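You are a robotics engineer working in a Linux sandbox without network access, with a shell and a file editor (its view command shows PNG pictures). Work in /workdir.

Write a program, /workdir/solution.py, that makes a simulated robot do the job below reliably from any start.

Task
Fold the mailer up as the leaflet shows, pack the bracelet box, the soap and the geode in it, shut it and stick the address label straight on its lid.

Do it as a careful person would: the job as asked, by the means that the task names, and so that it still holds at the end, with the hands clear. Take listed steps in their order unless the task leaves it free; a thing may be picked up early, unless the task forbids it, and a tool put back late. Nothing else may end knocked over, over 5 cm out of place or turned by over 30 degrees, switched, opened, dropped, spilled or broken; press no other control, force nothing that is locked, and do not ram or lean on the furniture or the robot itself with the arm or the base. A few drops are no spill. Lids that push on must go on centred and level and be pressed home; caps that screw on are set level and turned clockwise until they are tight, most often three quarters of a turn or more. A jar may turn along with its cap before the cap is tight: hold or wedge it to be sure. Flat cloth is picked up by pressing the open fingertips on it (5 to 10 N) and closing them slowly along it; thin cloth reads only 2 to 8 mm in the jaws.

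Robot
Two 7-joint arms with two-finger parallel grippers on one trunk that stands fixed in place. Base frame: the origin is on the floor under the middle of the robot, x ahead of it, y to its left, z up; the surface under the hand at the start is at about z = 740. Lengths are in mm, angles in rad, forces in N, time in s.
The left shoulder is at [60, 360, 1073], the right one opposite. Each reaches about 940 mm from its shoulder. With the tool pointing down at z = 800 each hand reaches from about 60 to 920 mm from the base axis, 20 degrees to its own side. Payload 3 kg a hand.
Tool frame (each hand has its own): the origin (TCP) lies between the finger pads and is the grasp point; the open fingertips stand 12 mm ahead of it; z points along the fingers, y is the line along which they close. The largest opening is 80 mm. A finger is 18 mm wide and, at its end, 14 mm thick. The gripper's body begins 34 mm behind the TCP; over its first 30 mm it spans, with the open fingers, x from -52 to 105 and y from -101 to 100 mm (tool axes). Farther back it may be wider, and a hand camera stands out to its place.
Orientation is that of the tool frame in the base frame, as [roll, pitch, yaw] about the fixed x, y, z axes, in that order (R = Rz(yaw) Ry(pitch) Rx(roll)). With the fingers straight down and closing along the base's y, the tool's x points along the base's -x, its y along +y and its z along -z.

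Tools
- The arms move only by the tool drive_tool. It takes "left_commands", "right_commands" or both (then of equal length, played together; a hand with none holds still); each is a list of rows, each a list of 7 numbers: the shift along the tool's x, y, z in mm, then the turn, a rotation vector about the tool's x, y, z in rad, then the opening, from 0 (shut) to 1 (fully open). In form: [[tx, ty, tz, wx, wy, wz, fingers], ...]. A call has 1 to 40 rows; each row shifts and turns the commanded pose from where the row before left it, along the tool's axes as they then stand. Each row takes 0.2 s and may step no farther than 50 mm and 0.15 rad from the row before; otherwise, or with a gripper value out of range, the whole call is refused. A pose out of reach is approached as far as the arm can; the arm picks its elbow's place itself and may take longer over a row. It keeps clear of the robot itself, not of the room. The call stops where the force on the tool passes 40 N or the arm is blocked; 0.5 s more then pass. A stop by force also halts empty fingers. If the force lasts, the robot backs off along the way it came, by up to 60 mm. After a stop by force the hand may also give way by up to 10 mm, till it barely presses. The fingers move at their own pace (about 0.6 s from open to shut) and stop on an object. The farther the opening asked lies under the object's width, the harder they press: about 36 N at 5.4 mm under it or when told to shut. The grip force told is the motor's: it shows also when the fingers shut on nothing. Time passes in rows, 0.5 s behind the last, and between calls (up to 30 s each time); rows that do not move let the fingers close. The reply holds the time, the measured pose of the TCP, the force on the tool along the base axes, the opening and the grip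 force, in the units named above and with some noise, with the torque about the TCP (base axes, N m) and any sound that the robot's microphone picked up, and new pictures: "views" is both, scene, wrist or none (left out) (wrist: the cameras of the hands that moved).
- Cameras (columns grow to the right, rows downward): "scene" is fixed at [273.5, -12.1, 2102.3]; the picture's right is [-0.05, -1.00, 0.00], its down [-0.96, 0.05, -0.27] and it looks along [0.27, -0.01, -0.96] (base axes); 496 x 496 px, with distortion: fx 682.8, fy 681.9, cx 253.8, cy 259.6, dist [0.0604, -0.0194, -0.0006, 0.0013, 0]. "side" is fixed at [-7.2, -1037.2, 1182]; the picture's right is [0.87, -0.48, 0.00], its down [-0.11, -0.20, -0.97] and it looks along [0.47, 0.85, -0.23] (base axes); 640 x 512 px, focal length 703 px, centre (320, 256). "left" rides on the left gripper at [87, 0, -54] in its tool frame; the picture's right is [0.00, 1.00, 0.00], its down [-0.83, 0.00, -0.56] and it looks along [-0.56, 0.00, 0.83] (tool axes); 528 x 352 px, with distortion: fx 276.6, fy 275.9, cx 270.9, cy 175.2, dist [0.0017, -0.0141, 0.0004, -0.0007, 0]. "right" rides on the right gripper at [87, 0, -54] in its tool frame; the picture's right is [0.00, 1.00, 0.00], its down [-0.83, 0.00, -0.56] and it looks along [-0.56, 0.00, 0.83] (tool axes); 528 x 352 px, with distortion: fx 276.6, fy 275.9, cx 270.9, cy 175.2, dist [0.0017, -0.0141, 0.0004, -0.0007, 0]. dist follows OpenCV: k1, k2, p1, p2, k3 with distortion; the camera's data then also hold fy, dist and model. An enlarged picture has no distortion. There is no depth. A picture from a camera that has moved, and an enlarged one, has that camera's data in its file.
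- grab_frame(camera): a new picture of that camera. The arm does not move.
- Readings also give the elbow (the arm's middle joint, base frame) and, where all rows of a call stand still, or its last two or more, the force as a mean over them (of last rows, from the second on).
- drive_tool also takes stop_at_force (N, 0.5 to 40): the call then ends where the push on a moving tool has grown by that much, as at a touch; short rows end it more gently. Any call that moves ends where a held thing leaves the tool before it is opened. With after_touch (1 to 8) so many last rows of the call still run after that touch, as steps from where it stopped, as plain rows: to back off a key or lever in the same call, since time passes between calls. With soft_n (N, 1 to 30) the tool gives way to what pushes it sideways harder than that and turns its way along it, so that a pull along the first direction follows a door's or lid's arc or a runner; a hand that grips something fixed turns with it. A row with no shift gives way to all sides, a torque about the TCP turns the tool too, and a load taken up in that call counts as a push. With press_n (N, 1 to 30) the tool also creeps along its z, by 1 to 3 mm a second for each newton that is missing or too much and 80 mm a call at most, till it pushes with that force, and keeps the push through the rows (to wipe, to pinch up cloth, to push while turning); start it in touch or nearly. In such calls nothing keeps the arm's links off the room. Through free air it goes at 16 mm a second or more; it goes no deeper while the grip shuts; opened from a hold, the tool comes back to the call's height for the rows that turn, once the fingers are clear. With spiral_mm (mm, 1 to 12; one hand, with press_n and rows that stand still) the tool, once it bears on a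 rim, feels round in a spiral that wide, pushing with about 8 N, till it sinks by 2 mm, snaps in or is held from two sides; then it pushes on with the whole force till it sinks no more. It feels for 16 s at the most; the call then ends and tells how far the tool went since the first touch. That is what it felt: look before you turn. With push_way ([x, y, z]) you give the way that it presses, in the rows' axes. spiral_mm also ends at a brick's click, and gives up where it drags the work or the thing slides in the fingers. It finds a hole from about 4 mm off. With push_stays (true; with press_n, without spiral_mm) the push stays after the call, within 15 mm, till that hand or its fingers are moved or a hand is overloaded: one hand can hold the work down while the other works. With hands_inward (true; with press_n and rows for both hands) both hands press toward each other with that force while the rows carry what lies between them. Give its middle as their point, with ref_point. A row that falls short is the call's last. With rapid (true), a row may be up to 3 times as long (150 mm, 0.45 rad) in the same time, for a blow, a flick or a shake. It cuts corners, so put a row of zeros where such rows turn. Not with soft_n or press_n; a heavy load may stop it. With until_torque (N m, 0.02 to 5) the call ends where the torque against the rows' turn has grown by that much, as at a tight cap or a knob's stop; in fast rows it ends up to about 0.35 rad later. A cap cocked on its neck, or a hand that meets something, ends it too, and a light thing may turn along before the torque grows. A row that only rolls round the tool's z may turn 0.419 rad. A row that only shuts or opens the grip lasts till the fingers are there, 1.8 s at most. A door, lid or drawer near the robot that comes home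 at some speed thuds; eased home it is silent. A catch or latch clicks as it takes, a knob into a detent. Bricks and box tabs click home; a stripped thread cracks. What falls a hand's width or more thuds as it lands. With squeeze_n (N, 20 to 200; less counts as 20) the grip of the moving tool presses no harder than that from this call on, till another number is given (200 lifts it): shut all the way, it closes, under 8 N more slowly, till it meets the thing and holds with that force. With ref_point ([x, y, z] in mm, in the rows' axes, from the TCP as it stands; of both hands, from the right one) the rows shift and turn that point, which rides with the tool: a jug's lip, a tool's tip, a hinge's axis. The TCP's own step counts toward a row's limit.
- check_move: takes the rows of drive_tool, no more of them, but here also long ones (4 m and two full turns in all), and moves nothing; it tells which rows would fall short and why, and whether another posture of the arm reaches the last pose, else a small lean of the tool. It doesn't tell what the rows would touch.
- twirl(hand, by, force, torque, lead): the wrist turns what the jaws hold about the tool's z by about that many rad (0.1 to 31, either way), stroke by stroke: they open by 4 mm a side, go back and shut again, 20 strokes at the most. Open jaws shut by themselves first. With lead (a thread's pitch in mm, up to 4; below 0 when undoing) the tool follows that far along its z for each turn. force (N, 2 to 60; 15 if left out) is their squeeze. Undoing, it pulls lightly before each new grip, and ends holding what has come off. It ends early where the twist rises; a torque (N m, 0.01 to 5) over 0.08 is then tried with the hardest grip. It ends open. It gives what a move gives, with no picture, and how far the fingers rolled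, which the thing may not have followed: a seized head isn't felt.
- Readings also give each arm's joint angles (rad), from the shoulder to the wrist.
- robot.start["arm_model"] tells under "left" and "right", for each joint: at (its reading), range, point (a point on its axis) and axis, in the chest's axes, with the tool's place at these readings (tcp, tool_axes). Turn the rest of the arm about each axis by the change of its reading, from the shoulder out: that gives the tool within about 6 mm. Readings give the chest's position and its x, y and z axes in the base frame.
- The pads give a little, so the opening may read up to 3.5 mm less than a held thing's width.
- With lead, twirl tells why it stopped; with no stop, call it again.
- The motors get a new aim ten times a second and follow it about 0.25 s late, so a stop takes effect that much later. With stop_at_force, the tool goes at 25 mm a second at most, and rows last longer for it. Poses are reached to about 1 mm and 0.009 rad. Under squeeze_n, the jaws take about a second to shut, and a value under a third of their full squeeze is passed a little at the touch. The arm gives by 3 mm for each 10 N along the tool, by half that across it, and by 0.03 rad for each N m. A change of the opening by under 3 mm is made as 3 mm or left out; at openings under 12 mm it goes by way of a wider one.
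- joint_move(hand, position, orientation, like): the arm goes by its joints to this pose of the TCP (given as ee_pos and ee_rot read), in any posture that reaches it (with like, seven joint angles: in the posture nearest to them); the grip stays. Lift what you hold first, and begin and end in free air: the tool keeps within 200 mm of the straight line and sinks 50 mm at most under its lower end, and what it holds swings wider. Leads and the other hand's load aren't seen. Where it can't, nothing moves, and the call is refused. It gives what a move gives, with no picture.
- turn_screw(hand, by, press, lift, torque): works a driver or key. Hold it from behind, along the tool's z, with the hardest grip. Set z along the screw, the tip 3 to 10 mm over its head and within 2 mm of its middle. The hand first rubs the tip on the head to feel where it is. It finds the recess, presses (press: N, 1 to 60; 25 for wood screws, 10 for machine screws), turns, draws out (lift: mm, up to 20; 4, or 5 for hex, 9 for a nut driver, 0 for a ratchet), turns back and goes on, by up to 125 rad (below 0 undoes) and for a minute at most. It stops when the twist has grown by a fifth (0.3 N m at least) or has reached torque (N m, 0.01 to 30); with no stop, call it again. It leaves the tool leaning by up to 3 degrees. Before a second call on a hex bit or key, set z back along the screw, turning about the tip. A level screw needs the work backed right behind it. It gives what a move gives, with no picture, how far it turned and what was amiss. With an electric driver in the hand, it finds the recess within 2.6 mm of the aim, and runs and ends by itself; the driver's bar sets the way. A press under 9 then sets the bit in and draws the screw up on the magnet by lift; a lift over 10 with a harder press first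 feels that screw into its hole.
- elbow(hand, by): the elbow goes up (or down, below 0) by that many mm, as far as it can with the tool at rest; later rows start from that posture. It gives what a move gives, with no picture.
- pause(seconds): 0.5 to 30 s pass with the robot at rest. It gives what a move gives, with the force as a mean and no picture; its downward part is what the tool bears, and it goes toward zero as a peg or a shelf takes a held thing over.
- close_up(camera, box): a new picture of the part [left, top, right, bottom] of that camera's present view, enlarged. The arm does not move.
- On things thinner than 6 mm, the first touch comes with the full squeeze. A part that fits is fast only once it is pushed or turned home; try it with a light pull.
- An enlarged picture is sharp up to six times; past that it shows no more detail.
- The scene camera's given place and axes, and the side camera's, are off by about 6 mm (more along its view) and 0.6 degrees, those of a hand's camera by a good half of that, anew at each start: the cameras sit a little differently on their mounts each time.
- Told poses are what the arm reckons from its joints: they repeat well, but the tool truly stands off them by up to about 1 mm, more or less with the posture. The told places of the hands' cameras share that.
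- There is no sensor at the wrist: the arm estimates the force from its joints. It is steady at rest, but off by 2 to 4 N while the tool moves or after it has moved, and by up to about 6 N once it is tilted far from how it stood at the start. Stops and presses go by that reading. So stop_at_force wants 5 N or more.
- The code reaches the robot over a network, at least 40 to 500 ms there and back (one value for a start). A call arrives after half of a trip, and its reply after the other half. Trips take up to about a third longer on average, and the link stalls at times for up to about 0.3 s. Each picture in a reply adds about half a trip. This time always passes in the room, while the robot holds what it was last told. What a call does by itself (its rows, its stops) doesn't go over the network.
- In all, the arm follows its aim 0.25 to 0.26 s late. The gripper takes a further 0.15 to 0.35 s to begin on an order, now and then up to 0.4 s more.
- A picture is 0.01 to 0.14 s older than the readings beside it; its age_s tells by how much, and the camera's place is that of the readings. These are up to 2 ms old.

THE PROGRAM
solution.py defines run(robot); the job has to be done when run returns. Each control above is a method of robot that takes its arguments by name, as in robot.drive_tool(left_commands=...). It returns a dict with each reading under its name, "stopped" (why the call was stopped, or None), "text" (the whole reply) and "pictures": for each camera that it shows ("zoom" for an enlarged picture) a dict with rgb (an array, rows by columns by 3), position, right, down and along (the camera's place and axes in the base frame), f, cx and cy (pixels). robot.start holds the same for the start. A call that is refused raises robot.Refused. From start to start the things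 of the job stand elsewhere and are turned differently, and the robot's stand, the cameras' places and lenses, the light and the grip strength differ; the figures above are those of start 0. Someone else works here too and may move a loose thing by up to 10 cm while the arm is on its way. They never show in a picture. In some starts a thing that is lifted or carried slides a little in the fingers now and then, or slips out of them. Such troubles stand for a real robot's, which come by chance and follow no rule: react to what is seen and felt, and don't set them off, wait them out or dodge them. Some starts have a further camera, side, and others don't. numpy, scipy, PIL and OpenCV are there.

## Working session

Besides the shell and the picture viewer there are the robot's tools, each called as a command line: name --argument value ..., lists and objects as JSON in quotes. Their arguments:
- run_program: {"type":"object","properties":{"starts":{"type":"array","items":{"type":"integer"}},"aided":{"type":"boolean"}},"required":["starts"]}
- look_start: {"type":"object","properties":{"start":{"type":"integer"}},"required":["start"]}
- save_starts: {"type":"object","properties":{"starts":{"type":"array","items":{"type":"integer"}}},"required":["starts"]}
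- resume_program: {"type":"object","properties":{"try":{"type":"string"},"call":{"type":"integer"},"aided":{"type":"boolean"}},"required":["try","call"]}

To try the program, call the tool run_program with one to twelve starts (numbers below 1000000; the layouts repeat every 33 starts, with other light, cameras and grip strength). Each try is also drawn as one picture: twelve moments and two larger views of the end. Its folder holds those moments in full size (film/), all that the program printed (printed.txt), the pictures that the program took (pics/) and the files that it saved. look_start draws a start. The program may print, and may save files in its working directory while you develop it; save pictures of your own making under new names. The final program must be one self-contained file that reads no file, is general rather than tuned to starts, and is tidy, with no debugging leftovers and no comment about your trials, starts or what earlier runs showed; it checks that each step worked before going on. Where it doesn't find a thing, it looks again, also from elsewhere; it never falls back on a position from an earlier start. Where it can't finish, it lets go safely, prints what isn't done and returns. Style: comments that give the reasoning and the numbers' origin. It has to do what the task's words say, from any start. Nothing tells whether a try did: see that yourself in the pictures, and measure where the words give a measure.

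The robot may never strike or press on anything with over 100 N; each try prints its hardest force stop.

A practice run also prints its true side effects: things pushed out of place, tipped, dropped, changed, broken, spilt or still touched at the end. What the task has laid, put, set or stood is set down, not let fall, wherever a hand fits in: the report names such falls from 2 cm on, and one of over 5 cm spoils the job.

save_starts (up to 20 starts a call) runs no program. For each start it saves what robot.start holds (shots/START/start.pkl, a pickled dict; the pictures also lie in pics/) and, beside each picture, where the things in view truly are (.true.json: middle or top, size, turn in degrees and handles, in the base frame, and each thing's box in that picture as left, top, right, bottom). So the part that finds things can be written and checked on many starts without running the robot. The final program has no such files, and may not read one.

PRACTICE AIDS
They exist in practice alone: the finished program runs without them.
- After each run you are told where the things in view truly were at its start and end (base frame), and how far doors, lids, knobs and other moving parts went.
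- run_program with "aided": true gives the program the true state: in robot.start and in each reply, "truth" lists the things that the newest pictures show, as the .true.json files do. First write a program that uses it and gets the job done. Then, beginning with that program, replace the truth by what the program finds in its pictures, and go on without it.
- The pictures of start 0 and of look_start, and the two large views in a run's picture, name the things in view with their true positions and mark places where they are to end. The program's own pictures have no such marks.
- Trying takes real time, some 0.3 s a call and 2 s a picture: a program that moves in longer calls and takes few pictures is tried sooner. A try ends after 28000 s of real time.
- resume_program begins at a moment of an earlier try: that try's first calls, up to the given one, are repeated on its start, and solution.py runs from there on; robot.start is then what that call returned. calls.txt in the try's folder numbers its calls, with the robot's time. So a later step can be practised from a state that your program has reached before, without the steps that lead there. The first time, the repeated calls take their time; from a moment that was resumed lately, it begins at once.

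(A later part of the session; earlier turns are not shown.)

```bash
cd /workdir && sed -n 1,440p src/e_*.py
```

```text
# ---------------------------------------------------------------- the job

# Where each good is set down (u, v), how high the fingertips then are, and whether it is held across its length.
# The knuckles must stay 3 mm off the side walls, the hand's body over them, and the fingers over the bracelet box.
PACKING = {'bracelet box': (-24., 3., 20.5, False), 'soap': (22., 28., 25., True), 'geode': (25., -18., 25., True)}
PACKING_LEAN = 12.                      # toward the robot, so that the hand stays off the open lid
SIDE_VIEW = (105, 46, 420)
TOUCH = 8.                              # N, twice the error of the force reading in motion
GOODS_GRIP = 20.                        # N, the least there is: the bracelet box is a light carton


class Job:
    """The steps of the leaflet.

    A crease springs back to about 0.6 of the angle it was held at for five seconds, so whatever is to stand
    square is folded to 140 degrees or more. The box weighs little and follows any finger that slides on it,
    so one hand holds it while the other folds, or the two push against each other."""

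    def __init__(self, robot):
        self.robot = robot
        self.room = Room()
        self.arms = Arms(robot, self.room)
        self.cameras = {name: Camera(name) for name in ('scene', *HANDS)}
        self.overview = self.places = self.in_use = self.before = self.skew = None
        self.carried = None             # the good in the left hand, and its pose in the tool frame
        self.loose = set()              # the creases whose angles are followed in the pictures

    # ------------------------------------------------------------ looking

    def frame(self):
        return frame_of(self.room.mailer)

    def angle(self, name):
        return self.room.mailer.get(name, 0.)

    def is_at(self, place, distance, turn):
        x, y, yaw = (self.room.mailer[key] - value for key, value in self.places[place].items())
        return np.hypot(x, y) < distance and abs(wrap(yaw)) < turn

    def expect(self, changes):
        """Notes what a move should have done. The next look weighs that against the state before it."""
        self.before = self.before or self.room.mailer
        self.room.mailer = {**self.room.mailer, **changes}
        self.loose |= set(changes) & set(PANELS)

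    def view(self, camera, around=None):
        """A new picture; for the scene camera, of the 700 mm around a place if one is given."""
        if around is None:
            picture = self.robot.grab_frame(camera=camera)['pictures'][camera]
        else:
            pixel, depth = self.overview.project(around)
            size = np.array(self.overview.shape[::-1]) - 1
            half = min(350 * self.overview.focal[0] / depth, size.min() / 2)
            pixel = np.clip(pixel, half, size - half)
            picture = self.robot.close_up(camera=camera, box=[int(c) for c in (*pixel - half, *pixel + half)])['pictures']['zoom']
        return View(picture, self.cameras[camera], np.vstack([self.arms.balls(hand) for hand in HANDS]))

    def stand_by(self, **places):
        """Takes hands to where their cameras see the mailer: bearing on the hand's own side, elevation, distance."""
        target = middle_of(self.room.mailer) * [1, 1, 0] + [0, 0, TABLE + 45]
        self.arms.travel({hand: camera_pose(hand, target, OUTWARD[hand] * turn, *rest) for hand, (turn, *rest) in places.items()},
                         {hand: 80. for hand in places if self.arms.load[hand] is None})

    def look(self, hands=HANDS, held=False):
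        """Measures the mailer anew. Where the other hand holds it, only its folds can have changed."""
        spread = {name: 3. if name.endswith('top') else 12. for name in sorted(self.loose)}     # a wall's top is too narrow to see
        spread.update({} if held else {'x': 12., 'y': 12., 'yaw': 5.})
        for place in (SIDE_VIEW, (125, 52, 420), (85, 56, 420)):
            self.stand_by(**dict.fromkeys(hands, place))
            views = [self.view('scene', middle_of(self.room.mailer))] + [self.view(hand) for hand in hands]
            guesses = [self.room.mailer] + [self.before] * bool(self.before)
            if not self.loose:
                guesses += filter(None, [find_blank(views)])
            state = follow(views, guesses, spread)
            if state:
                self.room.mailer, self.before = state, None
                return views
        raise Trouble('the mailer is not seen as it should be')

    def scan(self):
        """Pictures of the whole table, each set from elsewhere than the last."""
        for x, y, turn in ((430, 330, 180), (420, 180, 200), (520, 470, 150), (600, 260, 180)):
            self.arms.travel({hand: tip([x, OUTWARD[hand] * y, TABLE + 320], down(OUTWARD[hand] * turn)) for hand in HANDS},
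                             dict.fromkeys(HANDS, 80.))
            yield [self.view(camera) for camera in self.cameras]

    def note_good(self, name, views):
        place = spot_good(views, name)
        if place is not None:
            seen = [frame for frame in (measure_good(view, name, place) for view in views[::-1]) if frame is not None]
            self.room.goods[name] = seen[0] if seen else flat(*place, 0)
        return place is not None

    def survey(self, attempt):
        """Finds everything, and corrects the cameras' places on the flat blank, seen from several sides."""
        room, cameras = self.room, list(self.cameras.values())
        spread = {'x': 20., 'y': 20., 'yaw': 5.}
        for views in self.scan():
            self.overview = views[0]
            blank = find_blank(views)
            if blank:
                break
        else:
            raise Trouble('the mailer is not found')
        room.mailer = fit_edges(views, blank, spread, cameras)[0]
        far, aside, near, behind = (90, 38, 470), (70, 45, 430), (140, 58, 230), (180, 66, 420)
        for left, right in ((behind, far), (near, aside), (far, behind), (aside, near), (SIDE_VIEW, SIDE_VIEW)):
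            self.stand_by(left=left, right=right)
            views += [self.view(hand) for hand in HANDS]
        views.append(self.view('scene'))
        room.mailer = fit_edges(views, room.mailer, spread, cameras)[0]
        if min(agreement([view], room.mailer) for view in views[3:]) < .85:
            raise Trouble('the mailer moved while it was being measured')
        scans = self.scan()
        while True:
            labels = [label for label in map(find_label, views) if label is not None]
            if all([self.note_good(name, views) for name in GOODS]) and labels:
                break
            more = next(scans, None)
            if more is None:
                raise Trouble('not all of the goods and the label are found')
            views += more
        room.label = labels[0]
        room.chart(views)
        self.places = work_places(room)
        return True

    # ------------------------------------------------------------ the goods

    def grasp_of(self, name, good, packing):
        """The pose and opening with the most room around the fingers."""
        lengthwise = packing and PACKING[name][3]
        arm = good[:2, 3] - SHOULDER['left']
        lean = ramp(np.linalg.norm(arm), 770, 0, 815, 8, 900, 28)       # leaning back gains reach
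        options = []
        for camera in bearing(good[:, int(lengthwise)]) + np.array([90, 270]):
            R = down(camera, camera, PACKING_LEAN) if packing and not self.in_box(good) else down(camera, bearing(-arm), lean)
            P = tip([*good[:2, 3], TABLE + (17.5 if self.in_box(good) else 9)], R)
            for spare in (22, 12):
                opening = min(80., GOODS[name][lengthwise] + spare)
                balls = balls_at(P, opening)
                gap = (np.minimum(self.room.goods_gaps(balls[:, :3], name), self.room.fixed_gaps(balls[:, :3])) - balls[:, 3]).min()
                options.append((min(gap, 6) + spare / 10 - max(abs(wrap(camera - 170)) - 80, 0), P, opening))
        return max(options, key=lambda option: option[0])[1:]

    def in_box(self, good):
        u, v = (np.linalg.inv(self.frame()) @ good)[:2, 3]
        return self.angle('front') > 45 and abs(u) < 85 and abs(v) < 53

    def seek_good(self, name):
        for views in self.scan():
            if self.note_good(name, views):
                return
        raise Trouble(f'the {name} is not found')

    def take(self, name, packing):
        """Picks a good up with the left hand, looking at it again from just above, as it may have been moved."""
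        room, arms = self.room, self.arms
        if name not in room.goods:
            self.seek_good(name)
        for height in (100, 100, 130, 100, 160):
            thought = room.goods[name]
            grasp, opening = self.grasp_of(name, thought, packing)
            arms.travel({'left': raised(grasp, height + 60 * self.in_box(thought))}, {'left': 80.})
            good = measure_good(self.view('left'), name, thought[:2, 3])
            if good is None:
                self.seek_good(name)
                continue
            room.goods[name] = good
            if np.linalg.norm(good[:2, 3] - thought[:2, 3]) < 15 and abs(wrap(bearing(good[:, 0]) - bearing(thought[:, 0]), -90, 180)) < 35:
                break
        else:
            raise Trouble(f'the {name} is not seen well enough to be taken')
        grasp, opening = self.grasp_of(name, good, packing)
        del room.goods[name]
        arms.travel({'left': raised(grasp, 70 if self.in_box(good) else 35)}, {'left': opening})
        arms.move({'left': grasp}, 5, stop_at_force=TOUCH)
        arms.grip('left', 0., squeeze_n=GOODS_GRIP)
        if not GOODS[name][0] - 8 < arms.opening('left') < GOODS[name][1] + 8:
            arms.grip('left', opening)
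            raise Trouble(f'the {name} is not in the jaws')
        self.carried = name, np.linalg.inv(grasp) @ good
        arms.load['left'] = np.c_[apply(self.carried[1], [[0, s * (GOODS[name][1] / 2 - 22), 14] for s in SIDE]), [28, 28]]
        arms.move({'left': raised(grasp, 75 if self.in_box(good) else 50)})

    def slid_by(self):
        """How far the carried good has slid in the fingers, as a level shift."""
        name, held = self.carried
        if self.arms.opening('left') < GOODS[name][0] - 8:
            raise Trouble(f'the {name} slipped out of the fingers')
        thought = self.arms.pose('left') @ held
        good = measure_good(self.view('left'), name, thought[:2, 3], thought[2, 3])
        along = unit(bearing(self.arms.pose('left')[:, 0]))     # the jaws leave it free only this way
        return np.zeros(3) if good is None else np.r_[along * (along @ (good - thought)[:2, 3]), 0]

    def put(self, path):
        """Brings the carried good down along the path, or till it touches, and opens the jaws just enough."""
        arms, above = self.arms, self.arms.aim['left'][2, 3]
        try:
            arms.move({'left': path}, 5, stop_at_force=TOUCH)
        except Knock:
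            if arms.pose('left')[2, 3] > path[-1][2, 3] + 10:
                raise
        arms.load['left'] = self.carried = None
        arms.grip('left', arms.opening('left') + 8)
        arms.move({'left': raised(arms.aim['left'], above - arms.aim['left'][2, 3])})

    def park(self):
        """Sets the carried good down out of the way, turned so that the hand can take it again with its camera toward the robot."""
        (name, held), arms = self.carried, self.arms
        spot = parking_place(self.room, name, arms.pose('left')[:2, 3], self.in_use)
        yaws = (0, 180) if PACKING[name][3] else (90, -90)
        place = min((flat(*spot, yaw) for yaw in yaws), key=lambda frame: (frame @ np.linalg.inv(held))[:2, 0] @ unit(-45))
        arms.travel({'left': raised(place @ np.linalg.inv(held), 40)})
        self.room.goods[name] = moved(place, self.slid_by())
        self.put([raised(place @ np.linalg.inv(held), 1)])

    def clear_ground(self, attempt):
        """Moves the goods that lie on the blank, in the way of the folding or at the end of the arm's reach."""
        room = self.room
        self.in_use = ground_in_use(room, plan_slides(room, room.mailer, self.places['walls'], False), self.places)
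        for name in sorted(GOODS, key=lambda name: -room.goods[name][1, 3] if name in room.goods else -1e4):
            if name not in room.goods:
                self.seek_good(name)
            place = room.goods[name][:2, 3]
            cell = tuple(np.rint((place - room.GRID[0, 0, :2]) / room.CELL).astype(int))
            if self.in_use[cell] < np.hypot(*GOODS[name][:2]) / 2 + 12 or np.linalg.norm(place - SHOULDER['left']) > 765:
                self.take(name, False)
                self.park()
        self.look()
        return True

    def lies_well(self, name, good):
        """Whether a good is in the box and clear of where the lid's wings and tuck flap come down."""
        short, long, _ = GOODS[name]
        outline = [[short / 2 * cos(a), long / 2 * sin(a), 0] for a in range(0, 360, 15)] if name == 'geode' else [
            [s * short / 2, t * long / 2, 0] for s in SIDE for t in SIDE]
        u, v, _ = apply(np.linalg.inv(self.frame()) @ good, outline).T
        return np.abs(u).max() < 81 and v.min() > -50 and v.max() < 60

    def pack(self, name):
        """The bracelet box goes on the left, the soap behind on the right and the geode in front of it."""
        room, arms = self.room, self.arms
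        u, v, z, lengthwise = PACKING[name]
        self.stand_by(right=SIDE_VIEW)
        if name not in room.goods:
            self.seek_good(name)
        if self.lies_well(name, room.goods[name]):
            del room.goods[name]
            return True
        self.take(name, True)
        self.look(['right'])
        M = self.frame()
        # Each comes down 4 mm nearer the front than it is to lie, clear of the wall or good behind it.
        path = [M @ tip([u, v - back, z], down(-90, -90, PACKING_LEAN)) for back in (4 * lengthwise, 0)]
        arms.travel({'left': raised(path[0], 70)})
        slid = self.slid_by()
        if np.linalg.norm(slid) > 12:
            raise Trouble(f'the {name} has slid too far in the fingers')
        arms.move({'left': raised(moved(path[0], -slid), 70)})
        self.put([moved(P, -slid) for P in path])
        if name == 'bracelet box':
            # With a finger on its left it could not be set near the wall, so it is pushed there.
            beside, there = (M @ tip([middle + GOODS[name][0] / 2 + 14, v, 17.5], down(-90)) for middle in (u + 7, -45))
            arms.travel({'left': raised(beside, 60)}, {'left': 0.})
            arms.move({'left': beside}, 5, stop_at_force=TOUCH)
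            arms.move({'left': there}, 4)
            arms.move({'left': [moved(there, 5 * M[:3, 0]), raised(there, 60)]})
        arms.travel({'left': M @ tip([u, v + 25, 200], down(-90))}, {'left': 80.})
        good = measure_good(self.view('left'), name, apply(M, [u, v, 0])[:2], TABLE + CARD)
        if good is None:
            raise Trouble(f'the {name} is not seen in the box')
        if not self.lies_well(name, good):
            room.goods[name] = good
        return name not in room.goods

    # ------------------------------------------------------------ the flat blank

    def slide_blank(self, attempt):
        """Slides the blank between the two hands until its lid lies to the left.

        Only so can the arms reach under the front wall and the lid, each from its own side."""
        room, arms = self.room, self.arms
        for _ in range(5):
            if self.is_at('walls', 10, 4):
                return True
            pair, stop = plan_slides(room, room.mailer, self.places['walls'])[0]
            M = self.frame()
            apart = {hand: M @ P for hand, P in squeezing(pair, -9).items()}
            arms.travel({hand: raised(P, 28) for hand, P in apart.items()}, SQUEEZE_JAWS)
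            higher = arms.feel({hand: apart[hand] for hand, point in zip(apart, pair) if apply(M, [*point, 0])[0] > room.edge + 15})
            if max(higher.values(), default=0) > 2.2:
                raise Trouble('a finger came down on the card')

            def squeeze(frames, push, z=1.1):
                return {hand: [raised(frame @ P, z + higher.get(hand, .5)) for frame in frames]
                        for hand, P in squeezing(pair, push).items()}
            arms.move(squeeze([M], -9))
            arms.move(squeeze([M], 2.5), 3)                 # about 4 N from each side
            frames = between(room.mailer, stop, int(abs(wrap(stop['yaw'] - room.mailer['yaw'])) / 3) + 2)
            self.expect(stop)
            arms.move(squeeze(frames, 2.5), 12)
            arms.move(squeeze(frames[-1:], -7), 4)
            arms.move(squeeze(frames[-1:], -7, 28))
            self.look()
        return False

    # ------------------------------------------------------------ front and back wall

    def hold(self, hand, place, depth, opening=80.):
        """Presses the mailer on the table with about 2.3 N for each mm of depth."""
        self.arms.travel({hand: raised(place, 28)}, {hand: opening})
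        self.arms.land({hand: place}, depth)

    def let_go(self, hand):
        self.arms.move({hand: raised(self.arms.aim[hand], 12)}, 4)
        self.arms.move({hand: raised(self.arms.aim[hand], 26)})

    def lift_edge(self, hand, crease, way, length, opening, attempt):
        """No finger gets under flat card. So one presses on the cut edge and carries it up by friction,
        along the panel's own arc, to 46 degrees. The panel then stays some 20 degrees up."""
        arms, M = self.arms, self.frame()

        def at(angle, push):
            return M @ at_edge(crease, way, length, angle, push, opening)
        arms.travel({hand: raised(at(0, -7), 28)}, {hand: opening})
        M = raised(M, arms.feel({hand: raised(at(0, -7), -.6)})[hand] - .2)
        arms.move({hand: at(0, -7)})
        outward = way * M[:3, 1]
        for push in (3, 4.5, 6):
            arms.move({hand: at(0, push)}, 1.5)
            if arms.give(hand) @ outward > 1.5:
                break
        M = moved(M, outward * (arms.give(hand) @ outward - push))      # the edge is where the finger stopped
        push = 2.6 + .8 * attempt
        arms.move({hand: [at(angle, push) for angle in (0, 3, 7, 12, 18, 24, 30, 36, 41, 46 + 2 * attempt)]})
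        arms.pause(2)
        arms.move({hand: [at(38, push), at(30, push), at(28, -10), raised(at(28, -14), 20)]})

    def fold_front(self, attempt):
        arms, M = self.arms, self.frame()
        self.hold('left', M @ holding(30, 1, 20), 11)
        if self.angle('front') < 14:
            self.lift_edge('right', -54, -1, WALL_LENGTH, 0., attempt)
            self.expect({'front': 20.})
            self.look(['right'], held=True)
        if self.angle('front') >= 14:
            first = max(17., self.angle('front') - 10)
            arms.travel({'right': raised(M @ under_front(first, 26, 8, 74), 15)}, {'right': 80.})
            arms.move({'right': M @ under_front(first, 26, 8, 72)}, 5)
            self.expect({'front': 82.})
            arms.move({'right': [M @ under_front(angle, ramp(angle, 20, 26, 60, 35), ramp(angle, 20, 8, 140, 12))
                                 for angle in np.linspace(first + 3, 141, 17)]})
            arms.pause(5)
            arms.move({'right': [M @ under_front(angle, 35, 10) for angle in (130, 115, 100, 85, 70)] + [M @ under_front(62, 35, 0, 80)]})
        self.let_go('left')
        self.look()
        return self.angle('front') > 72

    def curl_tuck(self, attempt):
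        """Raises the far end of the lid so that fingers get under it on their way to the back wall."""
        self.hold('right', self.frame() @ holding(145, -1, 22), 11)
        self.lift_edge('left', 215.5, 1, TUCK_LENGTH, 80., attempt)
        self.expect({'tuck': 23.})
        self.let_go('right')
        self.look()
        return self.angle('tuck') > 16

    def fold_back(self, attempt):
        """Lifts the lid until the back wall's crease has taken a set, then pushes on the back wall itself.

        A finger that slides across a crease catches in it, so it lets go and starts again in between."""
        arms, M = self.arms, self.frame()

        def push(*points):
            arms.move({'left': [M @ under_back(*point) for point in points]}, 12)
        self.hold('right', M @ holding(-28, -1, 18), 12)
        if self.angle('back') < 33:
            if self.angle('back') < 12:
                arms.travel({'left': M @ underneath(287, 32, 1, 24)}, {'left': 80.})
                arms.move({'left': [M @ underneath(v, z, 1, 24) for v, z in ((276, 20), (273, 10), (260, 10))]}, 6)
            else:
                arms.travel({'left': M @ under_back(self.angle('back') - 6, 250)}, {'left': 80.})
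            angles = [angle for angle in (5, 8, 12, 18, 24, *range(30, 101, 7)) if angle > self.angle('back') - 8]
            self.expect({'back': 42., 'lid': 0., 'tuck': 22.})
            push(*((angle, ramp(angle, 5, 205, 12, 198, 30, 189, 60, 182)) for angle in angles))
            arms.pause(4)
            push(*((angle, 182) for angle in (85, 70, 55, 42, 32)), (26, 240))
            self.look(['left'], held=True)
        if self.angle('back') >= 33:
            first = min(self.angle('back') - 9, 45)
            arms.travel({'left': M @ under_back(first, 235)}, {'left': 80.})
            self.expect({'back': 74., 'lid': -22., 'tuck': 22.})
            push(*((angle, 125) for angle in np.linspace(first, 82, 8)), (84, 100, 45), (84, 72, 45), (92, 62, 45),
                 (100, 54, 45), (108, 52, 45), (116, 51, 45), (124, 50, 45), (131, 49, 42), (136, 48, 40), (140, 47, 38))
            arms.pause(5)
            push(*((angle, 50, 42) for angle in (130, 115, 100, 85, 70)), (50, 70, 42), (30, 125), (22, 230))
        self.let_go('right')
        self.look()
        return self.angle('back') > 62 and self.angle('front') > 70

    def move_box(self, place):
        """Takes the front wall as a handle and draws the box to a work place, its lid away from the robot."""
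        room, arms = self.room, self.arms
        if self.is_at(place, 25, 8):
            return True
        handle = tip([25, -54 - 36 * cos(self.angle('front')), 36], down(180))
        arms.travel({'right': raised(self.frame() @ handle, 50)}, {'right': 36.})
        arms.move({'right': self.frame() @ handle}, 8)
        arms.grip('right', 0., squeeze_n=30)
        if arms.opening('right') < 1:
            raise Trouble('the front wall is not in the jaws')
        start, goal = room.mailer, self.places[place]
        self.expect(goal)
        turns = np.linspace(start['yaw'], goal['yaw'], int(abs(start['yaw'] - goal['yaw']) / 3) + 2)
        arms.move({'right': [flat(goal['x'], goal['y'], yaw) @ handle for yaw in turns]}, 12)
        arms.grip('right', 32.)
        arms.move({'right': raised(arms.aim['right'], 50)})
        self.look()
        return self.is_at(place, 25, 8)

    # ------------------------------------------------------------ ears and side walls

    def fold_ears(self, s):
        arms, M, hand = self.arms, self.frame(), HAND_ON[s]
        ears = {t: SIDE[s] + name for t, name in ((1, 'back ear'), (-1, 'front ear'))}
        self.hold(opposite(hand), M @ tip([-s * 178, 0, CARD], down(90 + 90 * s)), 10, 70.)
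        for t, name in ears.items():
            if self.angle(name) > 68:
                continue
            first = max(0., self.angle(name) - 15)
            start = M @ at_ear(s, t, first, 16 if t > 0 else 8)
            arms.travel({hand: moved(start, s * 25 * M[:3, 0]) if t > 0 else raised(start, 40)}, {hand: 0.})
            arms.move({hand: start})
            self.expect({name: 82. if t > 0 else 90.})
            arms.move({hand: [M @ at_ear(s, t, angle) for angle in np.linspace(first, 140, 11)]})
            arms.pause(5)
            arms.move({hand: [M @ at_ear(s, t, angle) for angle in (125, 110, 95, 80, 65)]})
            arms.move({hand: moved(arms.aim[hand], s * 40 * M[:3, 0] + [0, 0, 60])})
        self.let_go(opposite(hand))
```

```bash
cd /workdir && sed -n 440,790p src/e_*.py
```

```text
        self.let_go(opposite(hand))
        self.look()
        return all(self.angle(name) > 68 for name in ears.values())

    def raise_flaps(self, attempt):
        """Lifts both side flaps by their tips at once, so that the two pushes cancel.

        The first lift only curls the tips up; the second takes them with the fingers' flat sides."""
        arms, M = self.arms, self.frame()
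        shift = dict.fromkeys(HANDS, np.zeros(3))

        def both(points, step=10.):
            arms.move({HAND_ON[s]: [moved(M @ beside_flap(s, *point), shift[HAND_ON[s]]) for point in points] for s in SIDE}, step)

        def by_edge(angle, push):
            return 93 + (120.2 - push) * cos(angle) + .9 * sin(angle), 1.5 + (120.2 - push) * sin(angle) - .9 * cos(angle)

        def by_side(angle):
            return (93 + ramp(angle, 2, 118, 15, 116.5, 40, 117, 90, 118) * cos(angle) + 1.5 * sin(angle),
                    118 * sin(angle) - ramp(angle, 2, 3.5, 40, 4, 70, 4.5))
        arms.travel({HAND_ON[s]: M @ beside_flap(s, 222, 28) for s in SIDE}, dict.fromkeys(HANDS, 80.))
        higher = arms.feel({HAND_ON[s]: M @ beside_flap(s, 222, 0) for s in SIDE})
        shift = {hand: np.array([0, 0, higher[hand] - .2]) for hand in HANDS}
        both([by_edge(0, -8)])
        both([by_edge(0, 3)], 2)
        for s in SIDE:                  # the tips are where the fingers stopped
            give = arms.give(HAND_ON[s]) @ M[:3, 0] * s
            shift[HAND_ON[s]] += s * M[:3, 0] * np.clip(give - 3 - .5 * attempt, -2.5, 1.5)
        self.expect({SIDE[s] + name: angle for s in SIDE for name, angle in (('outer', 33.), ('top', 10.), ('inner', 4.))})
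        both([by_edge(angle, 3) for angle in (0, 2, 5, 9, 14, 19)])
        arms.pause(1)
        both([by_edge(14, 3), by_edge(9, 3), by_edge(6, -8), (222, 8)])
        both([(222, .6)], 1.5)
        both([(211, .6)], 2)
        both([by_side(angle) for angle in (4, 7, 11, 15, 20, 25, 30, 36, 42, 48, 54, 61, 68, 75)], 15)
        arms.pause(3)
        both([by_side(angle) for angle in (65, 55, 45, 38)] + [(215, 62), (230, 80)], 15)
        self.look()
        return all(self.flap_height(s) > 50 for s in SIDE)

    def flap_height(self, s):
        return past_flap_tip(*(self.angle(SIDE[s] + name) for name in ('outer', 'top', 'inner')), 0, 0)[1]

    def roll_side(self, s):
        """Stands a side wall up, rolls its inner wall over the ears and presses the tabs into their slots.

        The wall's top only passes the ears while front and back wall stand square. The other hand sees to that:
        it holds the front wall and, on the first side, then props the lid."""
        arms, M, hand = self.arms, self.frame(), HAND_ON[s]
        other, v, first = opposite(hand), -14, s > 0

        def flap(*folds, lean=20):
            return M @ beside_flap(s, *past_flap_tip(*folds, lean), lean, v=v)

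        def astride(u, z):
            return M @ tip([s * u, v, z], down(-90))

        def prop(*place):
            return M @ propping_lid(*place)
        handle = M @ tip([-s * 70, -54, 36], down(90 + 90 * s))
        arms.travel({other: raised(handle, 50), hand: M @ beside_flap(s, 225, 55, 15, v=v)}, {other: 50., hand: 80.})
        arms.move({other: handle})
        arms.grip(other, 0., squeeze_n=60)
        if arms.opening(other) < 1:
            raise Trouble('the front wall is not in the jaws')
        arms.move({other: raised(handle, -3)}, 2)
        folds = [self.angle(SIDE[s] + name) for name in ('outer', 'top', 'inner')]
        entry = flap(folds[0] - 6, *folds[1:], 18, lean=15)
        arms.move({hand: [moved(entry, s * 22 * M[:3, 0]), entry]})
        self.expect({SIDE[s] + 'outer': 90., SIDE[s] + 'top': 50., SIDE[s] + 'inner': 16.})
        arms.move({hand: [flap(*point) for point in (
            (35, 10, 4, 18), (45, 13, 5, 18), (53, 16, 6, 18), (60, 18, 6, 18), (68, 20, 7, 17), (75, 22, 7, 17), (83, 24, 8, 16),
            (90, 26, 8, 16), (91, 33, 10, 15), (91, 42, 13, 15), (91, 47, 15, 14), (91, 52, 16, 14)) if point[0] > folds[0]]}, 12)
        if first:
            arms.move({other: raised(handle, -1)}, jaws={other: 40.})
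            arms.move({other: raised(handle, 50)})
            arms.travel({other: prop(20, 125, 140)}, {other: 0.})
            arms.move({other: [prop(20, 55, 140)] + [prop(angle, 55, ramp(angle, 30, 140, 80, 130)) for angle in range(30, 79, 6)]}, 12)
        arms.move({hand: flap(91, 53, 20, 14)})
        # As the jaws narrow, the outer finger comes in beside the wall and the inner one folds the flap down.
        for opening in (60., 48., 38.):
            arms.move({hand: M @ beside_flap(s, 48, 70, 24, opening, v)}, 5, {hand: opening})
        arms.move({hand: [M @ beside_flap(s, u, z, lean, 38, v) for u, z, lean in ((45, 55, 12), (44, 40, 0), (44, 20, 0))]}, 4)
        arms.move({hand: astride(83, 20)}, 2, {hand: 26.})
        arms.move({hand: astride(87, 20)}, 2, {hand: 17.})
        arms.move({hand: astride(89.5, 20)}, 2, {hand: 0.}, squeeze_n=40)
        closed = arms.opening(hand) < 13        # outer wall, ear and inner wall are 10 mm together
        self.expect({SIDE[s] + 'top': 85., SIDE[s] + 'inner': 95., 'front': 89., 'back': 89.})
        if first:
            arms.move({other: [prop(58), prop(58, 150)]}, 12)
        arms.grip(hand, 30.)
        arms.move({hand: astride(89.5, 85)})
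        if closed:
            self.press_side(s)
        if not first:
            arms.move({other: raised(handle, -1)}, jaws={other: 40.})
            arms.move({other: raised(handle, 50)})
        self.look()
        return closed and self.side_stands(s)

    def side_stands(self, s):
        return self.angle(SIDE[s] + 'outer') > 83 and self.angle(SIDE[s] + 'top') + self.angle(SIDE[s] + 'inner') > 150

    def press_side(self, s):
        """Presses a wall's top with about 25 N. It is home where the fingers sink to the wall's height."""
        arms, hand = self.arms, HAND_ON[s]
        top = self.frame() @ tip([s * 88, 0, 62], down(-90, -90, 8))
        arms.travel({hand: raised(top, 25)}, {hand: 0.})
        arms.land({hand: top}, 12)
        home = arms.pose(hand)[2, 3] - top[2, 3] < 1.5
        self.let_go(hand)
        return home

    def seat_sides(self, attempt):
        home = []
        for s in (1, -1):
            home.append(self.press_side(s))
            self.stand_by(**{HAND_ON[s]: SIDE_VIEW})
        self.room.mailer.update({SIDE[s] + name: angle for s in SIDE for name, angle in (
            ('outer', 90.), ('top', 93.), ('inner', 87.), ('front ear', 90.), ('back ear', 90.))}, front=90., back=90.)
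        self.loose = {'lid', 'tuck'}
        self.look()
        return all(home)

    # ------------------------------------------------------------ the lid

    def fold_tuck(self, attempt):
        """Presses the tuck flap's edge toward the lid's crease. The push goes down into the box, so it needs no holding."""
        self.look()
        arms, M = self.arms, self.frame()
        chord = LID_LENGTH * unit(0) + TUCK_LENGTH * unit(self.angle('tuck'))
        length, slope = np.linalg.norm(chord), 90 + self.angle('lid') + bearing(chord)

        def at(angle, distance):
            return M @ tip([0, *(LID_CREASE + distance * unit(angle))], down(180))
        arms.travel({'left': at(slope, length + 25)}, {'left': 0.})
        arms.move({'left': at(slope, length + 4)}, 8)
        arms.move({'left': at(slope, length - 4)}, 2)
        self.expect({'tuck': 91., 'lid': -22.})
        arms.move({'left': [at(ramp(distance, 100, 92, length, slope), distance) for distance in np.linspace(length - 4, 75, 20)]}, 4)
        arms.pause(5)
        arms.move({'left': at(92, 150)})
        self.look()
        return self.angle('tuck') > 80

    def fold_wing(self, s):
        """One hand stands the lid upright and presses on its top edge, the other sweeps the wing in."""
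        arms, M, hand = self.arms, self.frame(), HAND_ON[s]
        other, name, slope = opposite(hand), SIDE[s] + 'wing', 90 + self.angle('lid')

        def on_nose(angle, dz):
            return raised(M @ tip([0, *(LID_CREASE + 105.5 * unit(angle))], down(-90)), dz)
        self.hold(other, on_nose(slope, 0), 2)
        arms.move({other: [on_nose(angle, -3) for angle in np.linspace(slope, 88, 5)]}, 8)
        arms.move({other: on_nose(88, -9)}, 2)
        self.expect({'lid': -2.})
        first = max(0., self.angle(name) - 15)
        arms.travel({hand: moved(M @ at_wing(s, first, 15), s * 40 * M[:3, 0])}, {hand: 0.})
        self.expect({name: 89.})
        arms.move({hand: [M @ at_wing(s, first, 15)] + [M @ at_wing(s, angle) for angle in np.linspace(first, 153, 13)]})
        arms.pause(5)
        arms.move({hand: [M @ at_wing(s, angle) for angle in (140, 120, 100, 80)] + [moved(M @ at_wing(s, 80), s * 50 * M[:3, 0])]}, 12)
        self.let_go(other)
        self.expect({'lid': -13.})
        self.look()
        return self.angle(name) > 80

    def lower_lid(self, attempt):
        """Draws the lid forward with a fingertip pressed on its top edge: a level push would slide the box."""
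        arms, M, rise = self.arms, self.frame(), 90 - self.angle('lid')

        def on_nose(angle, gap):        # with the rear one of the open fingers
            return M @ tip([0, *(LID_CREASE + (105.5 + gap) * unit(180 - angle) - [47, 0])], down(180))
        arms.travel({'left': raised(on_nose(rise, 0), 28)}, {'left': 80.})
        arms.land({'left': on_nose(rise, 0)}, 3)
        self.expect({'lid': 30.})
        arms.move({'left': [on_nose(angle, ramp(angle, 54, -1, 75, -3)) for angle in np.linspace(rise, 35, 11)]}, 8)
        arms.pause(4)
        arms.move({'left': [on_nose(angle, -1) for angle in (42, 50, 58, 66)] + [on_nose(70, 10), raised(on_nose(70, 10), 20)]}, 8)
        self.look()
        return self.angle('lid') > 15

    def shut_lid(self, attempt):
        """With one finger on the lid and one on the tuck flap, bends the flap in so that it passes the front wall."""
        arms, M = self.arms, self.frame()
        rise, tuck = 94 - self.angle('lid'), self.angle('tuck')
        if rise > 20:
            start = M @ astride_nose(max(rise, 48), tuck, 45)[0]
            arms.travel({'left': start @ pose([0, 0, -45])}, {'left': 45.})
            arms.move({'left': start})
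            self.expect({'lid': 90., 'tuck': 90.})
            arms.move({'left': [M @ astride_nose(angle, tuck, 45)[0] for angle in np.linspace(max(rise, 48), 46, 4)]}, 6)
            for rises, tuck in (((42,), 100), ((37, 32, 27, 22, 17), 115)):
                opening = astride_nose(30, tuck)[1]
                arms.move({'left': [M @ astride_nose(angle, tuck)[0] for angle in rises]}, 3, {'left': opening})
            lean = np.degrees(np.arccos(-arms.aim['left'][2, 2]))
            arms.move({'left': [M @ astride_nose(angle, tuck, opening, tilt)[0]
                                 for angle, tilt in ((15, .7 * lean), (13, .3 * lean), (11, 0), (8, -8))]}, 3)
            arms.move({'left': M @ astride_nose(-6, tuck, opening, -8)[0]}, 2)
        else:
            self.expect({'lid': 90.})
            self.hold('left', M @ tip([0, -25, LID_TOP], down(180)), 6, 0.)
        arms.pause(5)
        self.let_go('left')
        self.look()
        return self.is_shut()

    def is_shut(self):
        return self.angle('lid') > 86 and min(self.angle(name) for name in ('tuck', 'left wing', 'right wing')) > 80

    # ------------------------------------------------------------ the label

    def seek_label(self):
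        room = self.room
        for turn, elevation, distance in ((200, 68, 240), (240, 62, 300), (170, 70, 380)):
            self.arms.travel({'right': camera_pose('right', room.label[:3, 3], bearing(room.label[:, 0]) + turn, elevation, distance)}, {'right': 80.})
            view = self.view('right')
            label = find_label(view)
            if label is not None:
                finer = find_label(view, label[:2, 3], 80)
                return label if finer is None else finer
        return None

    def peel_label(self, attempt):
        """Pinches the corner that stands out of the feeder, from the right, and peels the label up."""
        room, arms = self.room, self.arms
        label = self.seek_label()
        if label is None:
            raise Trouble('the label is not seen on the feeder')
        room.label = label

        self.skew = next((skew for skew in range(0, 40, 5) if reach_left('right', label @ at_label(skew, 55, 14)) > 15), 40)

        def at(back, z):
            return label @ at_label(self.skew, back, z)
        arms.travel({'right': at(55, 14)}, {'right': 24.})
        arms.move({'right': [at(32, 5), at(-2, 3)]}, 6)
        arms.move({'right': at(-1, 7)}, 2, {'right': 14.})
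        arms.move({'right': at(0, 10)}, 2, {'right': 0.}, squeeze_n=20)
        arms.move({'right': [at(4, 18), at(8, 30)]}, 3)
        arms.move({'right': [at(14, 45), at(20, 60), at(25, 80), at(30, 110)]}, 5)
        arms.load['right'] = np.array([[-19, 0, 35, 28], [-19, 0, 68, 30]], float)
        if find_label(self.view('scene', label[:3, 3]), label[:2, 3], 80) is None:
            return True
        arms.load['right'] = None
        return False

    def on_lid(self, hand, u, v=LABEL_PLACE[1]):
        """The edge of closed fingertips on the shut lid, each hand leant to its own side."""
        side = 180 if hand == 'left' else 0
        return self.frame() @ tip([u, v, LID_TOP], down(side, side, 45 if hand == 'left' else 25), x=8)

    def lay_label(self, attempt):
        """The glue would pull the lid up and drag the box, so the left hand holds the lid and then the label."""
        arms, M = self.arms, self.frame()

        def at(*place):
            return M @ laying_label(self.skew, *place)
        self.hold('left', self.on_lid('left', -72), 5, 0.)
        arms.travel({'right': raised(at(52), 28)})
        arms.move({'right': at(52)}, 6)
        arms.load['right'] = None
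        arms.move({'right': [at(height) for height in (47, 42, 36, 30, 24, 18)]}, 2.5)
        pin = self.on_lid('left', *(LABEL_PLACE + [-32, 20 * sin(self.skew)]))
        arms.move({'left': [raised(self.on_lid('left', -72), 12), raised(pin, 12)]}, 8)
        arms.land({'left': pin}, 5)
        arms.move({'right': at(20)}, 2, {'right': 13.})
        arms.move({'right': at(20, 30)}, 1.5)
        arms.move({'right': at(55, 60)})
        self.let_go('left')
        return True

    def smooth_label(self, attempt):
        """Wipes the label down from its fixed end, in lanes as wide as the closed fingers."""
        arms = self.arms
        self.look()
        self.hold('left', self.on_lid('left', -72), 8, 0.)
        for v in LABEL_PLACE[1] + np.array([0, -13, 13]):
            start, end = (self.on_lid('right', LABEL_PLACE[0] + u, v) for u in (-41, 47))
            arms.travel({'right': raised(start, 15)}, {'right': 0.})
            higher = arms.feel({'right': start})['right']
            arms.move({'right': raised(end, higher - 2.5)}, 5)
            arms.move({'right': raised(end, 15)}, 5)
        self.let_go('left')
        views = self.look()
        points = plane(self.frame()[:2, 3], 90, .5, TABLE + LID_TOP)
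        for view in views:
            for _, yaw, _, _ in white_patches(view, points, 1.):
                return self.is_shut() and abs(wrap(yaw + 90 - self.room.mailer['yaw'], -90, 180)) < 5
        return False

    # ------------------------------------------------------------ the order of the steps

    def steps(self):
        """What is to be done, at which work place, how, and in how many tries at most."""
        return [
            ('find the things', None, self.survey, 3),
            ('clear the ground', None, self.clear_ground, 6),
            ('slide the blank into place', None, self.slide_blank, 6),
            ('fold the front wall', 'walls', self.fold_front, 5),
            ('raise the end of the lid', 'walls', self.curl_tuck, 5),
            ('fold the back wall', 'walls', self.fold_back, 4),
            ('turn the box', None, lambda attempt: self.move_box('sides'), 3),
            ('fold the right ears', 'sides', lambda attempt: self.fold_ears(1), 4),
            ('fold the left ears', 'sides', lambda attempt: self.fold_ears(-1), 4),
            ('raise the side flaps', 'sides', self.raise_flaps, 5),
            ('roll the right wall', 'sides', lambda attempt: self.roll_side(1), 3),
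            ('roll the left wall', 'sides', lambda attempt: self.roll_side(-1), 3),
            ('press the side walls home', None, self.seat_sides, 3),
            ('draw the box to the middle', None, lambda attempt: self.move_box('lid'), 3),
            *((f'pack the {name}', 'lid', lambda attempt, name=name: self.pack(name), 5) for name in PACKING),
            ('fold the tuck flap', 'lid', self.fold_tuck, 4),
            ('fold the left wing', 'lid', lambda attempt: self.fold_wing(-1), 3),
            ('fold the right wing', 'lid', lambda attempt: self.fold_wing(1), 3),
            ('lower the lid', None, self.lower_lid, 3),
            ('shut the lid', None, self.shut_lid, 4),
            ('peel the label off', None, self.peel_label, 4),
            ('lay the label on the lid', None, self.lay_label, 2),
            ('smooth the label down', None, self.smooth_label, 2)]

    def recover(self):
        """Gets the hands clear, puts down what is carried and finds the mailer again."""
        arms = self.arms
        if self.carried and arms.opening('left') < GOODS[self.carried[0]][0] - 8:
            self.room.goods.pop(self.carried[0], None)
            arms.load['left'] = self.carried = None
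        arms.withdraw()
        if self.carried:
            self.park()
        if self.places:
            self.look()

    def attempt(self, what, place, step, tries):
        for attempt in range(tries):
            try:
                if place and not self.is_at(place, 35, 12):
                    self.slide_blank(attempt) if self.angle('front') < 45 else self.move_box(place)
                if step(attempt):
                    return True
                print(f'{what}: not right yet')
            except Trouble as trouble:
                print(f'{what}: {trouble}')
                try:
                    self.recover()
                except Trouble as further:
                    print(f'{what}: {further}')
        return False
```

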